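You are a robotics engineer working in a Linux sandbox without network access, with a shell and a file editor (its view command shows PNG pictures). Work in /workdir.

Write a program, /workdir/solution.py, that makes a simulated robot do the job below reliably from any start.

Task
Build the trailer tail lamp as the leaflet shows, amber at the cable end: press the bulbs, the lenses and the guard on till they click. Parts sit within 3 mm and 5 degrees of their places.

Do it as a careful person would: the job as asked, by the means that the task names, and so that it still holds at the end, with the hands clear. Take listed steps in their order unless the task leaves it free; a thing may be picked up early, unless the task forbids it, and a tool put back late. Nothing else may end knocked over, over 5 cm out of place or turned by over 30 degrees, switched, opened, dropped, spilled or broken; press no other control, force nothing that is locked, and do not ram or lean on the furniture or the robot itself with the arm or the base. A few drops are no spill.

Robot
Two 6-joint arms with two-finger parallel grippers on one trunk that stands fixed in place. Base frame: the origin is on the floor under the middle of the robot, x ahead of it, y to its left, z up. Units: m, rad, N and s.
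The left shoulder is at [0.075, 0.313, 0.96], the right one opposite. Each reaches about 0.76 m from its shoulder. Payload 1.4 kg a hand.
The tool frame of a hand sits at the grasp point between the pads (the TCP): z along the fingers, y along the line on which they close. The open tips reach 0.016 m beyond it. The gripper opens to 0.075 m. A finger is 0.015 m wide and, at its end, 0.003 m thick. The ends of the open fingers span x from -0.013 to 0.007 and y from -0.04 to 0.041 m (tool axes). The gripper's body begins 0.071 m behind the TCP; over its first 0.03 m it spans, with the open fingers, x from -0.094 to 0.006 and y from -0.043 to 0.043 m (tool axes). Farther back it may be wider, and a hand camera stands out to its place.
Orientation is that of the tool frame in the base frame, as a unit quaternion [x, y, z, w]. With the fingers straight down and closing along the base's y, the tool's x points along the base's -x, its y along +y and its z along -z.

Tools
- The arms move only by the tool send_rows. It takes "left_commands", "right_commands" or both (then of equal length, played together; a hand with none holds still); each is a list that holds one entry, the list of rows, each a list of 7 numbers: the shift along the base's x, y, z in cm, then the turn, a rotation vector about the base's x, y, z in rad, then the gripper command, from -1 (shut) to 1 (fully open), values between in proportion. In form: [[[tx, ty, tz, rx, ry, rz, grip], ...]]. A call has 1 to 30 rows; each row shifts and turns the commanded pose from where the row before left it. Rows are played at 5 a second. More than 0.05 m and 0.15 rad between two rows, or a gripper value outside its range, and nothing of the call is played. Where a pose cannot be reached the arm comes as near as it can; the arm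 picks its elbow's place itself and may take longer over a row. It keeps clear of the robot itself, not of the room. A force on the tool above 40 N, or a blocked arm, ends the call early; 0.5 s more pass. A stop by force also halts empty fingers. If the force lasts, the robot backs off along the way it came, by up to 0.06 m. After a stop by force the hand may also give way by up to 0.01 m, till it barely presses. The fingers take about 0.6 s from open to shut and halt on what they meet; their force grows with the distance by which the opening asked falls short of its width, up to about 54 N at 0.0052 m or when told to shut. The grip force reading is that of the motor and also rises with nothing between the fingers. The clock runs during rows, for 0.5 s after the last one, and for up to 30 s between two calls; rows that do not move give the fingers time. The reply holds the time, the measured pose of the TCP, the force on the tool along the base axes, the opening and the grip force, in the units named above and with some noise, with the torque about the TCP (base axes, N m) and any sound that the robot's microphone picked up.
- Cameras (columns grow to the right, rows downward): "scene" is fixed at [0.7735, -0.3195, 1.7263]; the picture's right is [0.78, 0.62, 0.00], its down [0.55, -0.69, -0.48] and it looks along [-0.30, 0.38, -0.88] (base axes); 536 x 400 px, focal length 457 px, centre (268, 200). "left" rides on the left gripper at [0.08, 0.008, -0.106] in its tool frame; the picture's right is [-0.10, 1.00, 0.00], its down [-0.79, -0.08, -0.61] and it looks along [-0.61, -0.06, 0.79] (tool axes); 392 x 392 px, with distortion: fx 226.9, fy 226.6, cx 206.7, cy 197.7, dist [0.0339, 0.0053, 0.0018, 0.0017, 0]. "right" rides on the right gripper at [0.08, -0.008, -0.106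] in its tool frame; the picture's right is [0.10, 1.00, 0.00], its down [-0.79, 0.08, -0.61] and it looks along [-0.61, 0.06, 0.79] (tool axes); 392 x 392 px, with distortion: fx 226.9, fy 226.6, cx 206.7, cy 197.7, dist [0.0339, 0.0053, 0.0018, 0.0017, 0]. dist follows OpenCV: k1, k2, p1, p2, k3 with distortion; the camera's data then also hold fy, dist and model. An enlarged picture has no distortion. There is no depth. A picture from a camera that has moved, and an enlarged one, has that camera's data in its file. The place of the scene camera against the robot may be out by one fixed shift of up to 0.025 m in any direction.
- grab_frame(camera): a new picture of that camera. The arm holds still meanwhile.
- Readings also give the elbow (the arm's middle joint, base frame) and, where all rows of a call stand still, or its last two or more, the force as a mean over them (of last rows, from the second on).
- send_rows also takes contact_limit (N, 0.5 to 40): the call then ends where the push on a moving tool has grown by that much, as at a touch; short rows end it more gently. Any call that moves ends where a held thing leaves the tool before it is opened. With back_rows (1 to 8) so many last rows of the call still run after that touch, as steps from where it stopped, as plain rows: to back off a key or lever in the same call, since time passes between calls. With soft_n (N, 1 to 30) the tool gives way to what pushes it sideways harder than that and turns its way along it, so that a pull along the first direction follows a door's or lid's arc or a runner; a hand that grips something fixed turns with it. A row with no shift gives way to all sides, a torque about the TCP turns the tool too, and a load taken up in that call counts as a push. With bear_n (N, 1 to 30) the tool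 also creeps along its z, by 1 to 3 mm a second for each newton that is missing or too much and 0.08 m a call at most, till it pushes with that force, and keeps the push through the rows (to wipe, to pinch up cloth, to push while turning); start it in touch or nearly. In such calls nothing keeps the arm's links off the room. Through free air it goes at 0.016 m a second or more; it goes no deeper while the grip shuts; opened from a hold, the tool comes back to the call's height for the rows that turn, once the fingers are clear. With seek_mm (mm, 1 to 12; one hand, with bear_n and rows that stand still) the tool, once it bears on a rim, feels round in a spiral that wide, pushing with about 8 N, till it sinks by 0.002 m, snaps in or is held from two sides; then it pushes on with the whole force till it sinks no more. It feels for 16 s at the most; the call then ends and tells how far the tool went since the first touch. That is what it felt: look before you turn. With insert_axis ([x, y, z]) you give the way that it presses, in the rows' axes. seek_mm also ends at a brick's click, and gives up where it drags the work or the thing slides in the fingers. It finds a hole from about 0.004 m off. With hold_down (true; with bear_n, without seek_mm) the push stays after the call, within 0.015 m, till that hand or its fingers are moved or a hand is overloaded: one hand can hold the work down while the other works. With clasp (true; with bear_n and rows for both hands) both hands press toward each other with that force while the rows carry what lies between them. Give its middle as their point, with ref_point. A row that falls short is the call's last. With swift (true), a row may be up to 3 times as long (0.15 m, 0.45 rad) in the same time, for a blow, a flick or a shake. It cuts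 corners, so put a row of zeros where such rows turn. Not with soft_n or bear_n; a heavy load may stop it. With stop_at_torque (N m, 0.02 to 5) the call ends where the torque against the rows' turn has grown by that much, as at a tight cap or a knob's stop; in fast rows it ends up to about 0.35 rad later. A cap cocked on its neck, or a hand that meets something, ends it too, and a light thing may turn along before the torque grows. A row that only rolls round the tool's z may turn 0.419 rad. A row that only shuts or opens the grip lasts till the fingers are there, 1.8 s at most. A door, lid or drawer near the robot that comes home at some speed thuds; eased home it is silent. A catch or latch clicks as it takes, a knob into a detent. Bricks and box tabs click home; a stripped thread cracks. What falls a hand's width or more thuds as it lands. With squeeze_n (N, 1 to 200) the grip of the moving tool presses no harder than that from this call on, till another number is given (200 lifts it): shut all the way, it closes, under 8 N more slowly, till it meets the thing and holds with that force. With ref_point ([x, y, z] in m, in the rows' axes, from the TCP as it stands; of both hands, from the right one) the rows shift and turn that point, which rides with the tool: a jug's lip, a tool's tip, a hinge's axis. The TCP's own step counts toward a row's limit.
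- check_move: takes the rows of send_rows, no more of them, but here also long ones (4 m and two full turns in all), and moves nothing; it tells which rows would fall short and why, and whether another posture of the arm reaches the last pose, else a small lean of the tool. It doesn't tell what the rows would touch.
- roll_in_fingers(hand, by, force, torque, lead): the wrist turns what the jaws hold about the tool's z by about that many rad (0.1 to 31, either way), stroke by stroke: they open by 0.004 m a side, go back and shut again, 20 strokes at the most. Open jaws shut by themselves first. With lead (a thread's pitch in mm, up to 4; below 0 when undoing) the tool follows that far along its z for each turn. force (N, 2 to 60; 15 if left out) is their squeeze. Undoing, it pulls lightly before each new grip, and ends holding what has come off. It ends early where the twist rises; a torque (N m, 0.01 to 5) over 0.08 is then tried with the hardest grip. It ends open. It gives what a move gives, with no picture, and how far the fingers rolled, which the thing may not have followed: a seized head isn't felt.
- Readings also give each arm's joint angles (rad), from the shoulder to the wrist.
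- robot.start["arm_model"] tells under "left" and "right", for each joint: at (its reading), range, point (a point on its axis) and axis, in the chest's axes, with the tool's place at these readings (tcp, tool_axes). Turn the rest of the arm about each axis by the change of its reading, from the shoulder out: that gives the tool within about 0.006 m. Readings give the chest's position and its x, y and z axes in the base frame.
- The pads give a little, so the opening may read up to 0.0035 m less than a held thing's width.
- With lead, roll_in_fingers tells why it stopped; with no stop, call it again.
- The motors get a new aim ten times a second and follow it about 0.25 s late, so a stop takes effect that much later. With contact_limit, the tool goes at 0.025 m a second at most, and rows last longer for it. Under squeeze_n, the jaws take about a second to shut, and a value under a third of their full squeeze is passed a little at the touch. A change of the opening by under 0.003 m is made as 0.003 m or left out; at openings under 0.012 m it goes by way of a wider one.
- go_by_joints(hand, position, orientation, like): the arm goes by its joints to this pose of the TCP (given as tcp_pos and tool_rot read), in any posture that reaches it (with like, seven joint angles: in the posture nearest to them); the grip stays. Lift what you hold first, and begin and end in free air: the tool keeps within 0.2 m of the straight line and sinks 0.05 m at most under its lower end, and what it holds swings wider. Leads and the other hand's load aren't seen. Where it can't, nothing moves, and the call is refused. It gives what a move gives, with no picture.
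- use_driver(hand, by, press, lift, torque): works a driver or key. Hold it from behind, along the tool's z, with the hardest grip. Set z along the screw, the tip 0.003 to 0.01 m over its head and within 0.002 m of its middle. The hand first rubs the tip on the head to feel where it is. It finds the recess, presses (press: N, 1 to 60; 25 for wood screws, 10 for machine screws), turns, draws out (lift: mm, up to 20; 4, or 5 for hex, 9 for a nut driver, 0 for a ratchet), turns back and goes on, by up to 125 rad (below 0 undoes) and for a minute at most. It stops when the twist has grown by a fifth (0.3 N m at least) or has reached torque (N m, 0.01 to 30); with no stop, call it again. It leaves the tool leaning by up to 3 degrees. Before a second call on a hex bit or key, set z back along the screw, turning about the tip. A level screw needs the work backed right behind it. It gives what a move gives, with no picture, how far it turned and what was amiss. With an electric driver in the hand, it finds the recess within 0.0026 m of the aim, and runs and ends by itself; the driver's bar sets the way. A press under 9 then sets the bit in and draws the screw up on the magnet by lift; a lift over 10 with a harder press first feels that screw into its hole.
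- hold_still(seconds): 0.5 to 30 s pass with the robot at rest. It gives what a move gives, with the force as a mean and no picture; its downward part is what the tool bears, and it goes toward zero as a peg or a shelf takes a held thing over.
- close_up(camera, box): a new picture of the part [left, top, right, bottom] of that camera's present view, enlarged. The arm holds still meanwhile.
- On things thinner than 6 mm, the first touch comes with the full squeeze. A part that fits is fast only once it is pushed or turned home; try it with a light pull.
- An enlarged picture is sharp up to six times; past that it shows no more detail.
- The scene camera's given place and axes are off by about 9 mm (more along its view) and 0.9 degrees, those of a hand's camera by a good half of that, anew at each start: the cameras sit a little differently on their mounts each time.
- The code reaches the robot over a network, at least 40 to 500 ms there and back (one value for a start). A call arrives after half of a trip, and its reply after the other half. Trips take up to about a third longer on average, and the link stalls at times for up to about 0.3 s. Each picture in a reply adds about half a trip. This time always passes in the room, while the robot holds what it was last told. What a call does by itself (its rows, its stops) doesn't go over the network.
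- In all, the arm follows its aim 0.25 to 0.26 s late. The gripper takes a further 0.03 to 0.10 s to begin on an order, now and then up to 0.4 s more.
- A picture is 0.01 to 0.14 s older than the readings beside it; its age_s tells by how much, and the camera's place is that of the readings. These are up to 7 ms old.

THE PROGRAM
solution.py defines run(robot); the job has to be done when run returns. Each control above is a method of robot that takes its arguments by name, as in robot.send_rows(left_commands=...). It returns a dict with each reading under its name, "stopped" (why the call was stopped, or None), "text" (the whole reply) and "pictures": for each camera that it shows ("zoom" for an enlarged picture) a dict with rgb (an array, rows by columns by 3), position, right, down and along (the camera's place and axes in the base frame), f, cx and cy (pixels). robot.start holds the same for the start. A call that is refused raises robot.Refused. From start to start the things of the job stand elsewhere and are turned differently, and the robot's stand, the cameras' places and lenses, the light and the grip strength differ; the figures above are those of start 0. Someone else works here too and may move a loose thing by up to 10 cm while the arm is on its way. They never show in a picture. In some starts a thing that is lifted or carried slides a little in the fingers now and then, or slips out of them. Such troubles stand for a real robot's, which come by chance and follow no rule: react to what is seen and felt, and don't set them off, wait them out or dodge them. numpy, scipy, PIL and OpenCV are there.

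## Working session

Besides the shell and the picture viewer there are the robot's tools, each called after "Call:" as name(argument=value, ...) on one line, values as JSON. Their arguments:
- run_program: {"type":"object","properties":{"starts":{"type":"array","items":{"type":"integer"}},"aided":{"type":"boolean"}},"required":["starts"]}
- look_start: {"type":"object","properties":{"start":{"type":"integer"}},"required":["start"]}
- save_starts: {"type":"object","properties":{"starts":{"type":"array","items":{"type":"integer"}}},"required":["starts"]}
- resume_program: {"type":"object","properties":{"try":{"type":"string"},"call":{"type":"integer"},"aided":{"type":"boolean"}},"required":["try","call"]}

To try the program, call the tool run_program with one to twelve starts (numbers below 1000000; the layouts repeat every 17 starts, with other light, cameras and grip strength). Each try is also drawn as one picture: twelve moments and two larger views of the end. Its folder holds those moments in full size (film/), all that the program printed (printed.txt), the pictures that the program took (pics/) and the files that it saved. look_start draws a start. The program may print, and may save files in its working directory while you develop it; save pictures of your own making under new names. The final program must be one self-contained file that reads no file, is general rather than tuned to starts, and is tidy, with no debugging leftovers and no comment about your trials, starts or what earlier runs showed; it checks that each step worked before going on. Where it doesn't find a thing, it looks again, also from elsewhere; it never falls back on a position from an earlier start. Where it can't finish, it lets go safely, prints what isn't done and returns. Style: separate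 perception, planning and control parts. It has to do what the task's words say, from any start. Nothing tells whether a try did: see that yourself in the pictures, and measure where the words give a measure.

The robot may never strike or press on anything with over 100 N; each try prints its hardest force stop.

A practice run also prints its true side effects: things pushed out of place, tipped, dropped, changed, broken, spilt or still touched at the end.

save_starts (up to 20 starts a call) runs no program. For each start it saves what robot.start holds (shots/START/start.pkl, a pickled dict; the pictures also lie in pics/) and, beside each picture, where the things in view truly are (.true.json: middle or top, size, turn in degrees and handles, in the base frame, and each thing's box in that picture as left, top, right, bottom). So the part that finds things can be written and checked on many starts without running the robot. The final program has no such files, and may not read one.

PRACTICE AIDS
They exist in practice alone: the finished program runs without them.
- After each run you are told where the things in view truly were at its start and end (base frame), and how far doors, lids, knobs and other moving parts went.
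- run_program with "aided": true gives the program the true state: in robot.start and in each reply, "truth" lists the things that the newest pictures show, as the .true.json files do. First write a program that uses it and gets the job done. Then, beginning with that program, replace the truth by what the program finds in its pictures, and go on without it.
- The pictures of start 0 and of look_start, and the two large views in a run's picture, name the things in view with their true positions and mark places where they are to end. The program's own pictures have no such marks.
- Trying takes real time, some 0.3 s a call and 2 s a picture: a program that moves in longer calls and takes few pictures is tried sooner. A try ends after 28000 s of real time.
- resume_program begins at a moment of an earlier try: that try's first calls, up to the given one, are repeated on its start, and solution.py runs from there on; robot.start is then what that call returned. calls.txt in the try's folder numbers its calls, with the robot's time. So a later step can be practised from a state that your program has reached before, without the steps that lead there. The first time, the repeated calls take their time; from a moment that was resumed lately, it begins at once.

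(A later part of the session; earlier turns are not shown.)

```bash
cd /workdir && cat src/p4a_room.py src/p5a_arm.py
```

```text
# ======================================================================================================
# Planning, 1: room for the hand
# ======================================================================================================

TALLEST_PART = 0.062
RISE = 0.055    # the hand comes and goes straight up and down by this much, and looks from there


class Relief:
    """The height of whatever stands on the bench, on a grid."""
    STEP, CORNER, CELLS = 0.002, np.array([0.0, -1.0]), np.array([550, 1000])

    def __init__(self, solids):
        self.maps = {0: np.full(self.CELLS[::-1], BENCH_Z, np.float32)}
        for solid in solids:
            cells = self.cells(solid.points)
            low, high = cells.min(0), cells.max(0) + 1
            covered = cv2.fillConvexPoly(np.zeros((high - low)[::-1], np.uint8), cv2.convexHull(cells - low), 1)
            rows, columns = np.nonzero(covered)
            places = (np.c_[columns, rows] + low) * self.STEP + self.CORNER
            roof = solid.planes[solid.planes[:, 2] > 0.05]
            top = (-(places @ roof[:, :2].T + roof[:, 3]) / roof[:, 2]).min(1)
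            np.maximum.at(self.maps[0], (rows + low[1], columns + low[0]), top)

    def cells(self, points):
        return np.clip((points[..., :2] - self.CORNER) / self.STEP + 0.5, 0, self.CELLS - 1).astype(np.int32)

    def headroom(self, points, margin):
        """How far the lowest of each set of points is above all that stands within margin of it."""
        steps = round(margin / self.STEP)
        if steps not in self.maps:
            square = cv2.dilate(self.maps[0], np.ones((3, 3), np.uint8), iterations=(steps + 1) // 2)
            self.maps[steps] = cv2.dilate(square, cv2.getStructuringElement(cv2.MORPH_CROSS, (3, 3)), iterations=steps // 2)
        cells = self.cells(points)
        return (points[..., 2] - self.maps[steps][cells[..., 1], cells[..., 0]]).min(-1)


def finger_points(width, depths):
    """Points on the edges of both fingers, in the tool frame, for each of a stack of openings."""
    z, back, thick = FINGER[::-1].T
    half = np.asarray(width)[..., None, None] / 2
    edges = np.array([(x, side * y, depth, side) for depth in depths for side in (-1, 1)
                      for x in np.linspace(np.interp(depth, z, back), FINGER_FRONT, 3)
                      for y in (-0.005 if depth > 0 else 0, np.interp(depth, z, thick))])
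    return edges[:, :3] + half * edges[:, 3:] * (0, 1, 0)


def finger_ends(tcp, width):
    return apply(tcp, finger_points(width, (0.016, 0.008, 0, -0.01, -0.02, -0.03)))


BODY_POINTS = np.array([*itertools.product(np.linspace(-0.098, 0.007, 5), np.linspace(-0.047, 0.047, 4), [-0.064]),
                        *PALM.points, (0.03, 0, -0.116), (0.055, 0, -0.116),
                        *((x, y, z) for x, z in ((0.091, -0.1), (0.107, -0.12), (0.087, -0.135)) for y in (-0.021, 0, 0.021))])


def hand_body(tcp, width):
    return np.concatenate([apply(tcp, BODY_POINTS), apply(tcp, finger_points(width, (-0.041, -0.054)))], -2)


def arm_headroom(relief, model, q, margin):
    """The headroom of the forearm and of the wrist's motors, taken as balls."""
    joints, axes, _ = skeleton(model.side, q + model.offsets(q))
    balls = np.stack([joints[..., 2:4, :].mean(-2), joints[..., 3, :], joints[..., 4, :],
                      joints[..., 4, :] - 0.07 * axes[..., 4, :]], -2)
    return relief.headroom(apply(model.foot, balls), 0.044 + margin) - 0.048


def trunk_room(model, q, width):
    """How much more than needed the hand is off the robot's trunk: as the robot reckons it, and truly."""
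    rooms = []
    for tcp, needed in ((forward(model.side, q), 0.019), (forward(model.side, q + model.offsets(q)), 0.01)):
        points = np.concatenate([hand_body(tcp, width), apply(tcp, finger_points(width, (0.016, -0.01)))], -2)
        rooms += [solid.distance(points).min(-1) - needed for solid in TRUNK]
    return np.min(rooms, axis=0)


def lifted(model, tcp, height):
    """The pose this high on the way up from a working pose. Close to the trunk, that way bends away from it."""
    slant = np.interp((inverse(model.foot) @ tcp)[..., 0, 3], (0.205, 0.23), (0.8, 0))
    return shifted(tcp, np.multiply.outer(height, UP) + np.multiply.outer(slant * np.maximum(0, height - 0.012), (1, 0, 0)))


def working_cost(relief, model, tcp, width):
    """How awkward each of a stack of working poses is; infinite if the hand does not fit or reach."""
    midway = lifted(model, tcp, 0.025)
    q, raised = model.joints(tcp), model.joints(lifted(model, tcp, RISE))
    room = np.minimum(joint_room(q), joint_room(raised) + 0.02)
    swerve = np.abs((midway - tcp)[:, 0, 3] * tcp[:, 0, 1])
    cost = 2 * np.maximum(0, 1 - room / 0.35) ** 2 + 2 * np.maximum(0, 1 - q[:, 2]) + 200 * swerve
    cost = np.where((room > 0.04) & (swerve < 0.006), cost, np.inf)
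    left = np.nonzero(cost < np.inf)[0]
    ends, body = finger_ends(tcp[left], width[left]), hand_body(tcp[left], width[left])
    tightness, clear = np.full(len(left), np.inf), np.arange(len(left))
    for margin, price in ((0.002, 2.5), (0.004, 1.0), (0.006, 0.4), (0.01, 0.0)):
        clear = clear[(relief.headroom(ends[clear], margin) > 0.002) & (relief.headroom(body[clear], 2 * margin) > 1.5 * margin)]
        tightness[clear] = price
    cost[left] += tightness
    left = left[tightness < np.inf]
    room = np.min([*(trunk_room(model, each, width[left]) for each in (q[left], model.joints(midway[left]), raised[left])),
                   arm_headroom(relief, model, q[left], 0.012)], axis=0)
    fits = (room > 0) & (relief.headroom(finger_ends(midway[left], width[left]), 0.002) > 0.002)
    sight = np.linspace(model.camera(raised[left])[:, :3, 3], tcp[left, :3, 3], 12, axis=1)[:, :8]
    cost[left] += np.where(fits, np.maximum(0, 1.5 - room / 0.015) + 3 * (relief.headroom(sight, 0.006) < 0), np.inf)
    return cost


def travel_room(relief, model, q, width, load, margin=0.02):
    """The headroom at each of a stack of postures: over the relief, and also over any part that it may lack."""
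    tcp = model.tcp(q)
    points = np.concatenate([hand_body(tcp, width), apply(tcp, np.r_[finger_points(width, (0.016, -0.01)), load])], -2)
    room = np.minimum(relief.headroom(points, margin), arm_headroom(relief, model, q, margin))
    return room, np.minimum(room, points[..., 2].min(-1) - BENCH_Z - TALLEST_PART)


def joint_distance(a, b):
    return np.abs((a - b) * (1.6, 1.4, 1.2, 1, 1, 0.8)).max(-1)


def ladder(model, q, width):
    """Postures that lead away from q: straight up as far as that goes, then drawn in. Also how many are straight."""
    raised = model.joints(lifted(model, model.tcp(q), np.arange(0.02, 0.15, 0.02)))
    fine = (joint_room(raised) > 0.015) & (trunk_room(model, np.nan_to_num(raised), width) > 0.007)
    rungs = np.r_[[q], raised[np.cumprod(fine) > 0]]
    drawn_in = np.r_[q[0], PARKED[model.side][1:]]
    return np.r_[rungs, np.linspace(rungs[-1], drawn_in, 4)[1:]], len(rungs)


def route(relief, model, start, goal, width, load):
    """Joint waypoints from start to goal that keep well above the relief; None if there are none.

    load: the points of what is held, in the tool frame.
    """
    def price(a, b):
        q = np.moveaxis(np.linspace(*np.broadcast_arrays(a, b), 20), 0, -2)
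        room, safe_room = travel_room(relief, model, q, width, load)
        tightest = np.minimum(room, trunk_room(model, q, width) - 0.007).min(-1)
        strides = np.linalg.norm(np.diff(model.tcp(q)[..., :2, 3], axis=-2), axis=-1)
        lowness = np.maximum(0, 0.03 - safe_room) + 2 * np.maximum(0, 0.03 - room)
        return (joint_distance(a, b) + 500 * (strides * lowness[..., 1:]).sum(-1)
                + 150 * np.maximum(0, 0.025 - safe_room.min(-1)) + 2000 * np.maximum(0, -tightest))

    ladders = []
    for end in (start, goal):
        rungs, straight = ladder(model, end, width)
        steps = np.r_[joint_distance(rungs[:straight - 1], rungs[1:straight]), price(rungs[straight - 1:-1], rungs[straight:])]
        ladders.append((rungs, np.r_[0, np.cumsum(steps)]))
    (up, up_price), (down, down_price) = ladders
    total = up_price[:, None] + price(up[:, None], down[None]) + down_price
    i, j = np.unravel_index(total.argmin(), total.shape)
    return [*up[1:i + 1], *down[j::-1]] if total[i, j] < 25 else None


def viewpoints(relief, model, point, distances):
    """Postures from which the hand's camera has a point in the free part of its picture."""
    rots = hand_rot(circle(24)[:, None], np.linspace(-0.4, 0.8, 7)).reshape(-1, 3, 3)
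    eyes = point - np.multiply.outer(distances, turned(rots @ model.mount[:3, :3], unit(np.array([0, -0.35, 1]))))
    q = model.joints(pose(rots, eyes - turned(rots, model.mount[:3, 3]))).reshape(-1, 6)
    q = q[joint_room(q) > 0.1]
    return q[(travel_room(relief, model, q, FULL_OPENING, NO_LOAD, 0.04)[1] > 0.04) & (trunk_room(model, q, FULL_OPENING) > 0.022)]


def clearness(camera, points, solids):
    """How well a hand's camera sees each point, from 0 to 1. The hand itself fills the lower part of its picture."""
    x, y, z = apply(inverse(camera), points).T
    inside = np.clip(np.min([0.75 * z - np.abs(x), 0.78 * z + y, -0.08 * z - y], axis=0) / 0.03, 0, 1)
    for solid in solids:
        inside[solid.hides(points, camera[:3, 3])] = 0
    return inside * np.minimum(1, 0.36 * (camera[2, 3] - points[:, 2]) / (x * x + y * y + z * z)) ** 2



# ======================================================================================================
# Control, 1: one arm
# ======================================================================================================

FINGERTIPS = [(0, 0, FINGER[0, 0])]


class Setback(Exception):
    """A step did not work; it may be tried again."""


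class Blocked(Setback):
    """The hand has come down on something that was not known to be there."""


@dataclass
class Load:
    part: Thing
    hold: Hold          # as the planner takes it to be
    tcp: np.ndarray     # in the part's frame, as last seen
    firm: bool          # whether the hold is good enough to fit the part
    measured: bool = False  # whether it has been seen since it last touched anything
    refusals: int = 0   # how often it would not go in, held like this


def mosaic(robot, camera, count):
    """A camera's whole view, put together from count x count enlarged parts."""
    size = np.array(robot.start["pictures"][camera]["rgb"].shape[1::-1])
    tile = size / count + 2
    corners = [np.array(cell) / (count - 1) * (size - tile) for cell in itertools.product(range(count), repeat=2)]
    boxes = [[int(round(v)) for v in (*corner, *corner + tile)] for corner in corners]
    return stitch([robot.close_up(camera=camera, box=box)["pictures"]["zoom"] for box in boxes])


def close_up(robot, camera, whole, centre, radius):
    """An enlarged picture of a ball about centre; whole is the camera's present view, or one taken from the same place."""
    half = np.clip(radius * whole.scale(centre), whole.size[1] / 12, whole.size[1] / 2)
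    middle = np.clip(whole.project(centre), half, whole.size - half)
    return robot.close_up(camera=camera, box=[int(round(v)) for v in (*middle - half, *middle + half)])["pictures"]["zoom"]


class Arm:
    """Moves one arm to true poses, closing the loop on its readings, and takes its pictures."""
    # The joints come to rest where expected only if each has just moved one way, against its friction and its play.
    RUN_UP = 0.026      # the way down that does this for the joints that bear the weight
    SWAY = np.array([0.02, 0, 0, 0, 0.03, 0.03])     # the turns that do it for the others
    STIFFNESS = np.array([80, 80, 80, 15, 10, 10])  # of the joints, in N m per rad
    HARDEST_PUSH = 35.0

    def __init__(self, robot, side):
        self.robot, self.side = robot, side
        self.lag = np.zeros(6)      # how far the joints stay short of their command on the way down
        self.load, self.grip, self.clicks = None, 1.0, 0
        self.read(robot.start)
        self.command = forward(side, self.q)
        self.model = ArmModel(side, inverse(self.command) @ given_pose(robot.start["pictures"][side]))

    def read(self, reply):
        """Takes in a reply's readings; the joint angles are refined by the finer reading of the TCP."""
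        azimuth, shoulder, _, elbow, pitch, yaw, roll = reply[self.side + "_joint angles"]
        mirror = -1 if self.side == "left" else 1
        q = np.array([mirror * azimuth, shoulder, elbow, pitch, -mirror * (np.pi / 2 - yaw), mirror * roll])
        points, axes, tcp = skeleton(self.side, q)
        jacobian = np.r_[np.cross(axes, tcp[:3, 3] - points).T / 0.0001, axes.T / 0.0008, np.eye(6) / 0.0007]
        turn = Rotation.from_quat(reply[self.side + "_tool_rot"]).as_matrix() @ tcp[:3, :3].T
        error = np.r_[(reply[self.side + "_tcp_pos"] - tcp[:3, 3]) / 0.0001, rot_log(turn) / 0.0008, np.zeros(6)]
        self.q, self.width = q + np.linalg.lstsq(jacobian, error, rcond=None)[0], reply[self.side + "_width"]
        self.force = np.array(reply[self.side + "_contact_force"])
        self.clicks += any(word in str(reply.get("heard")) for word in ("snap", "click"))

    @property
    def tcp(self):
        return self.model.tcp(self.q)

    @property
    def load_points(self):
        return apply(inverse(self.load.tcp), self.load.part.shape.points) if self.load else NO_LOAD

    def send(self, poses, **options):
        """Plays commanded poses, given in the frame of the readings."""
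        rows, last = [], self.command
        for m in poses:
            shift, turn = m[:3, 3] - last[:3, 3], rot_log(m[:3, :3] @ last[:3, :3].T)
            parts = int(max(np.linalg.norm(shift) / 0.045, np.linalg.norm(turn) / 0.14)) + 1
            row = [float(v) for v in (*shift * 100 / parts, *turn / parts, self.grip)]
            rows += [(row, blend(last, m, (k + 1) / parts)) for k in range(parts)]
            last = m
        for first in range(0, len(rows), 30):
            batch = rows[first:first + 30]
            reply = self.robot.send_rows(**{self.side + "_commands": [[row for row, _ in batch]]}, **options)
            self.read(reply)
            if reply["stopped"] or "out of reach" in reply["text"]:
                self.command = forward(self.side, self.q)
                raise Setback(f"the {self.side} arm was stopped: {reply['stopped'] or 'out of reach'}")
            self.command = batch[-1][1]

    def drive(self, postures):
        """Goes through postures, a row for each, and gives the arm time to come to rest."""
        if not np.isfinite(postures).all():
            raise Setback(f"the {self.side} arm does not reach that far")
        poses = forward(self.side, np.clip(postures, JOINT_LOW + 0.002, JOINT_HIGH - 0.002))
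        self.send([*poses, *[poses[-1]] * 3])

    def follow(self, waypoints):
        """Goes through joint waypoints, easing in and out."""
        corners = np.array([self.q, *waypoints])
        lengths = np.r_[0, np.cumsum(joint_distance(corners[1:], corners[:-1]) + 1e-6)]
        t = np.linspace(0, 1, int(lengths[-1] / 0.1) + 3)[1:]
        marks = lengths[-1] * (0.5 * t + 0.25 * (1 - np.cos(np.pi * t)))
        path = np.array([np.interp(marks, lengths, joint) for joint in corners.T]).T
        self.drive(np.r_[path + np.outer(1 - t, self.lag) + np.outer(t, self.SWAY),
                         corners[-1] + np.outer((1, 0.7, 0.4, 0.15, 0), self.SWAY)])
        self.lag = np.clip(corners[-1] - self.q, -0.06, 0.06)

    def glide(self, tcp, *heights, step=0.004):
        """Goes from height to height on the way up from a working pose."""
        marks = [np.linspace(a, b, int(abs(b - a) / step) + 2)[1:] for a, b in zip(heights, heights[1:])]
        self.drive(self.model.joints(lifted(self.model, tcp, np.concatenate([heights[:1], *marks]))) + self.lag)

    def miss(self, tcp, points):
        """How far points that ride with the hand are from where they would be at this pose: sideways, and above."""
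        errors = apply(self.tcp, points) - apply(tcp, points)
        return np.hypot(*errors.T[:2]).max(), errors[:, 2].mean()

    def settle(self, tcp, height, points, tolerance):
        """Comes down to a height above a working pose, again and again, till the points are in their places."""
        goal = lifted(self.model, tcp, height)
        way = self.model.joints(lifted(self.model, tcp, height + self.RUN_UP * np.r_[0.5, 1, np.linspace(1, 0, 8)]))
        reach = flat_distance(goal[:3, 3], ARM_FOOT[self.side])
        way = way[-1] + (way - way[-1]) * np.interp(reach, (0.42, 0.6), (1, 2))     # friction grows with the load
        sway = np.where(way[1] - way[-1] < -0.005, -self.SWAY, self.SWAY)
        sway[1] = min(0, way[-1, 1] - way[1, 1] - 0.05)     # near full stretch the shoulder hardly turns on the way down
        way += np.outer((0.5, 1, 1, 0.75, 0.5, 0.25, 0, 0, 0, 0), sway)
        lag, before = self.lag, np.inf
        for attempt, gain in enumerate((1.0, 0.7, 0.6, 0.5, 0.5, 0.5, 0.5, 0.5, 0.5, 0.5)):
            self.drive(way + self.lag)
            sideways, above = self.miss(goal, points)
            if max(sideways, abs(above) / 3) < tolerance * max(1, attempt / 3):
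                return
            if above > max(0.006, 0.7 * before) and self.force[2] > 8:
                self.lag = lag
                self.glide(tcp, height, RISE)
                raise Blocked(f"something is in the way of the {self.side} hand")
            self.lag, before = np.clip(self.lag - gain * (self.q - way[-1]), -0.1, 0.1), abs(above)
        raise Setback(f"the {self.side} hand does not come to rest where it should")

    def lower(self, tcp, start, end, points, drift=np.inf):
        """Goes down from one height to another, and on till the points are there, are borne, or drift off sideways."""
        self.glide(tcp, start, end, step=0.003)
        goal, depth = lifted(self.model, tcp, end), end
        for _ in range(3):
            sideways, above = self.miss(goal, points)
            if not 0.001 < above < 0.016 or sideways > drift or depth < end - 0.008:
                break
            self.glide(tcp, depth, depth - min(above, 0.005), step=0.002)
            depth -= min(above, 0.005)
        return self.miss(goal, points)

    def shares(self, point):
        """How far each joint has to be sent beyond its place for each newton with which a point of the hand is to push.

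        A command that just went deeper would also push sideways.
        """
        joints, axes, read = skeleton(self.side, self.q)
        return np.cross(axes, apply(read, point) - joints) / self.STIFFNESS[:, None]

    def drag(self, tcp, shift):
        """Bears lightly on what is under the fingertips, and goes by shift."""
        way = self.model.joints(shifted(tcp, np.outer(np.r_[0, 0, 0, np.linspace(0, 1, 8)], shift)))
        self.drive(way + self.lag - self.shares(FINGERTIPS[0]) @ (3 * UP))

    def push(self, tcp, point):
        """Pushes straight down with a point that rides with the hand, ever harder till there is a click; then eases off."""
        start, clicks, force, shares = backward(self.side, self.command), self.clicks, np.zeros(3), self.shares(point)
        while self.clicks == clicks and np.linalg.norm(self.force) < self.HARDEST_PUSH and force[2] > -40:
            drift = apply(self.tcp, point) - apply(tcp, point)
            if drift[2] < -0.012 or np.hypot(*drift[:2]) > 0.007:
                break
            force -= np.r_[np.clip(400 * drift[:2], -1, 1), 2.5]
            self.drive([start + shares @ force])
        self.drive(start + np.outer(np.linspace(1, 0, 6), shares @ force))

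    def relax(self):
        """Takes the command back to where the arm is."""
        self.drive([self.q + self.lag])

    def open(self, width):
        self.grip = float(np.clip(2 * width / FULL_OPENING - 1, -1, 1))
        self.send([self.command])

    def shut(self, squeeze):
        self.grip = -1.0
        self.send([self.command], squeeze_n=squeeze)

    def as_view(self, picture):
        blinds = [solid.placed(inverse(self.model.mount)) for solid in hand_solids(self.width)]
        return View(picture, self.model, self.q, blinds)

    def view(self):
        return self.as_view(self.robot.grab_frame(camera=self.side)["pictures"][self.side])

    def fine_view(self):
        return self.as_view(mosaic(self.robot, self.side, 2))

    def close_view(self, centre, radius):
        whole = self.as_view(self.robot.start["pictures"][self.side])
        if radius * whole.scale(centre) > whole.size[1] / 2:
            return self.fine_view()
        return self.as_view(close_up(self.robot, self.side, whole, centre, radius))
```

View /workdir/runs/044_start81/film.png

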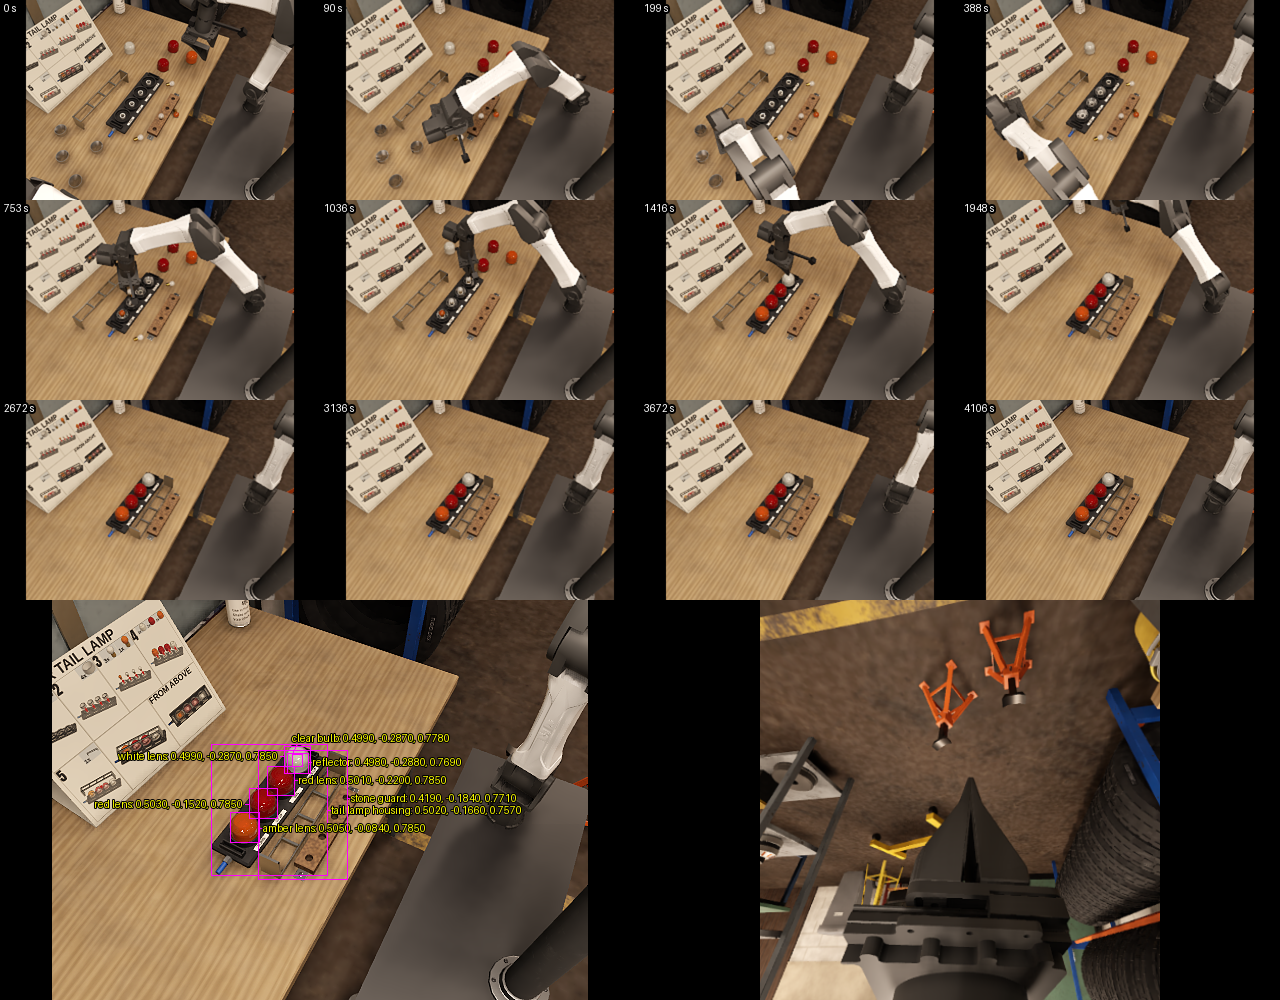

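```bash
cd /workdir && cat src/p3c_parts.py src/p5b_scout.py; ls runs/044_start81/pics | head -5;  ls runs/044_start81/pics | wc -l
```

```text
def lying(height, tilt, count):
    """The poses of a round part on its side, with its origin at this height."""
    return pose(rot_z(circle(count)) @ rot_y(-tilt), UP * height)


def upside_down(height):
    return pose(rot_y(np.pi), [UP * height])


class Reflector(Shape):
    """Its origin is in the middle of its foot."""
    name, middle, size = "reflector", (0, 0, 0.011), 0.026
    RADIUS, HEIGHT = 0.023, 0.022
    least_quality = 0.5
    solids = [Solid.round([(RADIUS, 0), (RADIUS, HEIGHT)])]
    plans = [Rim(0.022, HEIGHT), Plan.spot(RADIUS, 0.016, METAL)]
    falls = (upside_down(HEIGHT), lying(RADIUS, np.pi / 2, 24))

    def outline(self, eye):
        hole, rim, foot = ring(0.0114, 0.001, 24), ring(self.RADIUS, self.HEIGHT, 48), ring(self.RADIUS, 0, 32)
        sides = silhouette([(self.RADIUS, 0), (self.RADIUS, self.HEIGHT)], eye, 0.002)
        sides = sides[(np.abs(sides[:, 5]) > 0.9) & (abs(unit(eye)[2]) < 0.55)]
        if eye[2] < 0:
            return np.r_[foot, hole, facing(rim, eye), sides]
        if eye[2] < self.HEIGHT + 0.003:
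            return np.r_[facing(foot, eye), facing(rim, eye), sides]
        through = hole[:, :3] + (eye - hole[:, :3]) * self.HEIGHT / eye[2]
        return np.r_[rim, ring(0.0211, self.HEIGHT, 48), facing(foot, eye), hole[np.hypot(*through.T[:2]) < 0.02], sides]


class Lens(Shape):
    """Its origin is in the middle of its foot."""
    name, middle, size = "lens", (0, 0, 0.023), 0.036
    RADIUS, HEIGHT = 0.028, 0.046
    PROFILE = [(0.028, 0), (0.028, 0.0296), (0.0269, 0.0344), (0.0238, 0.0402), (0.0179, 0.046)]
    contrast = 0.015
    solids = [Solid.round(PROFILE)]
    plans = [Plan.spot(0.03, 0.024, colour) for colour in (ORANGE, PAPER)]
    falls = (upside_down(HEIGHT), lying(RADIUS, np.pi / 2, 24))

    def outline(self, eye):
        end = ring(*self.PROFILE[-1], 32) if eye[2] > self.HEIGHT else facing(ring(*self.PROFILE[0], 32), eye)
        return np.r_[silhouette(self.PROFILE, eye, 0.002), end]

    def edge_doubt(self, points):
        return 0.0003


class Bulb(Shape):
    """Its origin is in the middle of its globe; z runs from the cap to the crown."""
    name, middle, size = "bulb", (0, 0, 0), 0.029
    RADIUS, FOOT, NECK, LEAN = 0.012, -0.028, -0.0108, np.radians(79)
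    CAP = [(0.0035, FOOT), (0.00725, -0.0249), (0.00725, NECK)]
    GLOBE = [(0.00725, NECK), (0.0114, -0.0032), (0.012, 0.001), (0.0112, 0.0063), (0.008, 0.0103), (0.004, 0.012)]
    height_doubt, least_quality, feet = 0.0005, 0.62, ((0, 0, FOOT),)
    solids = [Solid.round(CAP), Solid.round(GLOBE)]
    plans = [Plan.spot(0.012, 0.021, colour) for colour in (ORANGE, PAPER)]
    rests = (pose(at=UP * (Block.HOLE_FLOOR - FOOT)), *lying(RADIUS, LEAN, 24))
    falls = (lying(RADIUS, np.radians(112), 24), lying(RADIUS, np.radians(135), 24))    # with the cap up on an edge
    # How it may sit in a well, in the frame of its seat: upright, leaning in the socket's mouth, or lying across it.
    in_well = (pose(at=[UP * 0.0025]), *(pose(rot_z(circle(16))) @ pose(rot_y(np.radians(lean)), (out, 0, 0.003))
                                         for lean, out in ((20, 0.007), (35, 0.012), (65, 0.013))))

    def outline(self, eye):
        """The cap is also seen through the glass."""
        globe, collar = silhouette(self.GLOBE, eye, 0.001), facing(ring(*self.CAP[-1], 32), eye, 0.3)
        return np.r_[unhidden(globe[globe[:, 2] > self.NECK + 0.001], self.solids[:1], eye),
                     silhouette(self.CAP, eye, 0.0008), unhidden(collar, self.solids[1:], eye)]

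    def edge_doubt(self, points):
        return 0.0004 * (points[:, 2] > self.NECK + 0.0005)


class Guard(Shape):
    """Its origin is on the bench under its middle; x runs along it."""
    name, middle, size = "guard", (0, 0, 0.057), 0.16
    HEIGHT, UNDERSIDE, END = 0.062, 0.0538, 0.146
    feet = ((-END, 0, 0), (END, 0, 0))
    yaws, guesses, least_quality = circle(120)[:60], 4, 0.66
    perches = [pose(rot_z(np.linspace(-0.12, 0.12, 9)) @ rot_y(pitch), UP * height)
               for height, pitch in ((0.016, 0), (0.03, 0), (0.01, -0.065), (0.01, 0.065), (0.016, -0.11), (0.016, 0.11))]
    solids = ([Solid.box((x - 0.0025, x + 0.0025), (-0.022, 0.022), (0, 0.062)) for x in (-0.146, 0.146)]
              + [Solid.box((-0.146, 0.146), (s * 0.019, s * 0.022), (0.054, 0.062)) for s in (-1, 1)]
              + [Solid.box((x - 0.003, x + 0.003), (-0.019, 0.019), (0.054, 0.062)) for x in (-0.068, 0, 0.068)])
    bulk = [Solid.box((x, x + 0.033), (-0.022, 0.022), (0, 0.062)) for x in np.linspace(-0.1485, 0.1155, 9)]
    plans = [Plan((0.16, 0.036), HEIGHT - 0.003, 0.0025,
                  [((-0.146, 0.146), (y - 0.002, y + 0.002), METAL) for y in (-0.0205, 0.0205)]
                  + [((x - 0.003, x + 0.003), (-0.022, 0.022), METAL) for x in (-0.146, -0.068, 0, 0.068, 0.146)])]

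    def outline(self, eye):
        top = self.HEIGHT - 0.0003
        edges = [line((-0.143, y + dy, z), (0.143, y + dy, z), 36) for y in (-0.0205, 0.0205)
                 for dy, z in ((-0.0015, top), (0.0015, top), (0.0015 * np.sign(eye[1] - y), self.UNDERSIDE))
                 if z == top or abs(eye[1] - y) > 0.25 * (eye[2] - top)]
        edges += [line((x + dx, -0.019, top), (x + dx, 0.019, top), 8) for x in (-0.068, 0, 0.068) for dx in (-0.003, 0.003)]
        for x in (-self.END, self.END):
            near = x + 0.0025 * np.sign(eye[0] - x)
            edges += [line((x + dx, -0.022, top), (x + dx, 0.022, top), 8) for dx in (-0.0025, 0.0025)]
            edges += [line((near, y, 0), (near, y, self.UNDERSIDE), 6) for y in (-0.022, 0.022)]
            edges.append(line((near, -0.022, 0), (near, 0.022, 0), 6))
        return unhidden(np.concatenate(edges), self.solids, eye)


HOUSING, BLOCK, LEAFLET = Housing(), Block(), Leaflet()
REFLECTOR, LENS, BULB, GUARD = Reflector(), Lens(), Bulb(), Guard()



# ======================================================================================================
# Control, 2: getting about, and looking
# ======================================================================================================

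class Scout:
    """Takes one arm at a time about the bench, and keeps track of what stands where."""

    def __init__(self, robot):
        self.robot, self.bench = robot, Bench()
        self.arms = {side: Arm(robot, side) for side in SIDES}
        self.planner = Planner(self.bench, {side: arm.model for side, arm in self.arms.items()})
        self.lookouts = []      # the places from which the bench has been searched
        self.overlooked = None  # the housing's pose, if it has just been found anew
        self.scene_pose = given_pose(robot.start["pictures"]["scene"])
        self.scene_credit = 0   # how many more false alarms the scene camera may raise; none till it is located

    def travel(self, arm, goal):
        """Takes an arm to a posture, with the other one parked."""
        for other in self.arms.values():
            if other is not arm:
                self.park(other)
        self.move(arm, goal)

    def park(self, arm):
        if joint_distance(arm.q, PARKED[arm.side]) > 0.15:
            self.move(arm, PARKED[arm.side])

    def move(self, arm, goal):
        waypoints = [goal]
        if self.bench.housing:
            waypoints = route(self.planner.relief(), arm.model, arm.q, goal, arm.width, arm.load_points)
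        if waypoints is None:
            raise Setback(f"there is no free way for the {arm.side} arm")
        arm.follow(waypoints)

    def trunk_solids(self, arm):
        return [solid.placed(arm.model.foot) for solid in TRUNK]

    def robot_solids(self, but=None):
        return self.trunk_solids(but or self.arms["left"]) + [solid for arm in self.arms.values() if arm is not but
                                                              for solid in arm_solids(arm.model, arm.q)]

    def scene_view(self, picture):
        view = View(picture)
        view.locate(self.scene_pose @ inverse(given_pose(self.robot.start["pictures"]["scene"])) @ view.given)
        return view

    def overview(self):
        """The scene camera's whole view, with both arms out of it."""
        for arm in self.arms.values():
            self.park(arm)
        return self.scene_view(mosaic(self.robot, "scene", 3))

    def survey(self):
        """Finds the housing, and whatever else the scene camera shows."""
        view = self.overview()
        fit = find_housing(view, (0.45, 0), 0.55)
        if fit is None:
            return self.sweep_for_housing()
        self.bench.move_housing(fit.pose)
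        correction = self.bench.housing.pose @ inverse(fit.pose)
        self.scene_pose, self.scene_credit = correction @ self.scene_pose, 4
        view.locate(correction @ view.pose)
        self.bench.search(view, self.bench.housing.middle, 0.62, self.robot_solids())

    def guard_has_moved(self, arm):
        """Checks on the guard, which is tall and easily upset, if the hand is near it. In doubt, it is sought anew."""
        bench, posture = self.bench, arm.q
        guard = next((part for part in bench.parts_near(arm.tcp[:3, 3], 0.24) if part.shape is GUARD), None)
        if guard is None or not self.scene_credit:
            return False
        whole, solids = self.scene_view(self.robot.start["pictures"]["scene"]), self.robot_solids() + bench.solids(but=[guard])
        if whole.shows(apply(guard.pose, GUARD.points), solids).mean() < 0.25:
            return False
        view = self.scene_view(close_up(self.robot, "scene", whole, guard.middle, 0.17))
        starts = spun(guard.pose, guard.middle, np.linspace(-0.04, 0.04, 3))
        if best_fit(view, GUARD, starts, 0.015, [0.01] * 3 + [0.02, 0.02, 0.1], solids).support > 0.62:
            return False
        view = self.overview()
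        bench.lose(guard)
        bench.search(view, guard.middle, 0.2, self.robot_solids())
        self.hunt([GUARD], most_looks=4)
        if not any(np.abs(apply(inverse(guard.pose) @ found.pose, GUARD.feet)[:, 1]).max() < 0.012
                   and gap(found.pose, guard.pose)[0] < 0.015 for found in bench.stock(GUARD)):
            return True
        self.scene_credit -= 1
        self.travel(arm, posture)
        return False

    def sweep_for_housing(self):
        """Looks for the housing with each hand in turn, high above the bench."""
        for azimuth, arm in itertools.product((0.0, -0.6, 0.6), self.arms.values()):
            self.travel(arm, np.r_[azimuth, PARKED[arm.side][1:]])
            fit = find_housing(arm.fine_view(), ARM_FOOT[arm.side] + rot_z(azimuth) @ (0.4, 0, 0), 0.35)
            if fit:
                return self.bench.move_housing(fit.pose)
        raise Setback("the housing was not found")

    def overlook_housing(self, arm):
        """Finds the housing anew, from high above it: the view and the fit."""
        housing, used = self.bench.housing, []
        points = apply(housing.pose, HOUSING.SPINE)
        for _ in range(3):
            choice = self.planner.viewpoint(points, np.array([1, 1, 1, 2, 1, 1, 1]), [arm.side], used)
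            if choice:
                self.travel(arm, choice[1])
                view = arm.fine_view()
                fit = find_housing(view, housing.middle, 0.2, self.bench.mounted(), [housing.pose])
                if fit:
                    return view, fit
                used.append(view.eye)
        raise Setback(f"the {arm.side} hand does not see the housing")

    def calibrate(self, arm):
        """Learns where an arm's hand and camera truly are, from pictures of the housing."""
        model, bench = arm.model, self.bench
        others = [other.model for other in self.arms.values() if other is not arm]
        model.forget()
        model.share_trunk(others[0])
        known, (view, fit) = bench.housing.pose, self.overlook_housing(arm)
        if gap(fit.pose, known)[0] > 0.07:
            bench.move_housing(fit.pose)
        housing = bench.housing.pose
        model.learn(view.q, housing, view.from_world @ fit.pose, fit.covariance)
        for q in self.planner.sighting_postures(arm.side, arm.q, 10):
            self.travel(arm, q)
            view = arm.view()
            fit = best_fit(view, HOUSING, housing @ pose(rot_z(np.linspace(-0.08, 0.08, 5))), 0.03,
                           [0.02] * 3 + [0.08] * 3, bench.solids(but=[bench.housing]))
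            if fit.support > 0.5:
                model.learn(view.q, housing, view.from_world @ fit.pose, fit.covariance)
        if model.agreeing() < 7:
            bench.move_housing(known)
            raise Setback(f"the {arm.side} hand's pictures of the housing disagree")
        model.ready = True
        if not others[0].ready:
            others[0].share_trunk(model)

    def hunt(self, shapes, most_looks=14):
        """Looks about, mostly with the hands' cameras, till nothing of these shapes is missing."""
        for count in range(most_looks):
            missing = [shape for shape, _ in self.bench.missing() if shape in shapes and (shape is not LEAFLET or count < 3)]
            if not missing:
                break
            if count == 4:
                self.bench.search(self.overview(), self.bench.housing.middle, 0.62, self.robot_solids())
                continue
            chances = self.planner.chances(dict.fromkeys(missing))
            choice = self.planner.viewpoint(SEARCH_GRID, chances, used=self.lookouts[-8:])
            if choice:
                side, q, middle = choice
                arm = self.arms[side]
                if not arm.model.ready:
                    self.calibrate(arm)
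                self.travel(arm, q)
                view = arm.fine_view()
                self.bench.search(view, middle, 0.35, self.robot_solids(but=arm))
                self.lookouts.append(view.eye)
            self.bench.looks += 0.2 * (chances > 0.5 * chances.max())

    def look_at_housing(self, arm):
        """The housing's pose as this hand sees it from where it is; None if it had to go and find it anew.

        If it has just been found anew and is still not made out from here, that find has to do.
        """
        bench = self.bench
        fit = bench.refit_housing(arm.view(), Thing(arm.load.part.shape, arm.tcp @ inverse(arm.load.tcp)).solids if arm.load else [])
        seen = fit.pose if fit.support > 0.45 else self.overlooked
        self.overlooked = self.overlook_housing(arm)[1].pose if seen is None else None
        bench.move_housing(self.overlooked if seen is None else seen)
        return seen

    def is_hidden(self, arm, part):
        """Whether the trunk or another thing stands between a hand's camera and a part."""
        points, eye = part.middle + 0.01 * CORNERS, arm.model.camera(arm.q)[:3, 3]
        return np.any([solid.hides(points, eye) for solid in self.trunk_solids(arm) + self.bench.screens(part)], 0).mean() > 0.5

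    def look_at(self, arm, part, reach=0.018):
        """A part's pose and colour as this hand sees them, near where it is known to be; None if it is not there."""
        def fit_near(m):
            starts = spun(m, apply(m, shape.middle), np.unique(np.linspace(-swing, swing, 7)))
            return best_fit(view, shape, starts, reach, spread, solids, 0.0007, 0.04)

        shape, lying = part.shape, abs(part.pose[2, 2]) < 0.9
        view = arm.close_view(part.middle, 1.2 * shape.size + reach)
        swing = 0.08 if shape is GUARD else 0.6 * lying
        spread = (0.008, 0.008, min(0.0025, 3 * shape.height_doubt), 0.01, 0.01, 0.1)
        solids = self.trunk_solids(arm)[:1] + self.bench.screens(part)
        fit = fit_near(part.pose)
        if fit.quality < 0.8 and shape is not GUARD:    # it may point another way, or be nearer or farther
            nearer = np.outer((-0.012, -0.006, 0.006, 0.012), unit((view.eye - part.middle) * (1, 1, 0)))
            others = spun(part.pose, part.middle, circle(6)[1:]) if lying else shifted(part.pose, nearer)
            other = max(map(fit_near, others), key=lambda each: each.quality)
            fit = other if other.quality > fit.quality + 0.03 else fit
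        if fit.quality < 0.55 and fit.support < 0.6:
            return None
        return Thing(shape, fit.pose, colour_of(view, shape, fit.pose))

    def look_in_well(self, arm, bulb, seat):
        """The pose of a bulb that has been put on a seat, as this hand sees it."""
        return bulb_in_well(arm.close_view(seat[:3, 3], 0.08), seat, self.bench.screens(bulb), 0.1).pose

    def look_in_hand(self, arm):
        """Measures how the load sits between the fingers. Once that is known, only a plain change counts."""
        load, tcp, solids = arm.load, arm.tcp, self.bench.solids()
        shape, expected = load.part.shape, tcp @ inverse(load.tcp)
        view = arm.close_view(apply(expected, shape.middle), 1.2 * shape.size + 0.008)
        jaws, play = (tcp, 0.0004) if load.firm else (None, 0.003)
        if load.firm:       # its middle is midway between the pads
            expected = shifted(expected, -apply(inverse(load.tcp), shape.middle)[1] * tcp[:3, 1])
        fit = best_fit(view, shape, [expected], 0, [0.0015, min(play, 0.0015), 0.0015] + [0.03] * 3, solids, 0.0007, 0, jaws)
        enough = 0.65
        if fit.support < 0.8:
            slides = [pose(rot_y(turn), (0, 0, depth)) for depth in (-0.004, 0, 0.005) for turn in np.linspace(-0.3, 0.3, 9)]
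            starts = tcp @ np.array(slides) @ inverse(tcp) @ expected
            slid = best_fit(view, shape, starts, 0.008, [0.003, play, 0.003] + [0.06] * 3, solids, 0.0007, 0.1, jaws)
            if slid.support > fit.support + 0.12:
                fit, enough = slid, np.clip(fit.support + 0.2, 0.55, enough)
        changed = fit.support > enough and outline_shift(view, shape, fit.pose, expected, solids) > 0.0005
        if changed or fit.support > 0.5 and not load.measured:
            load.tcp, load.measured = inverse(fit.pose) @ tcp, True
        if np.greater(gap(load.tcp, load.hold.tcp), (0.005, 0.15)).any():
            load.hold = Hold(load.tcp, load.hold.width, load.hold.opening)
000_left.json
000_left.png
000_right.json
000_right.png
000_scene.json
1734
```

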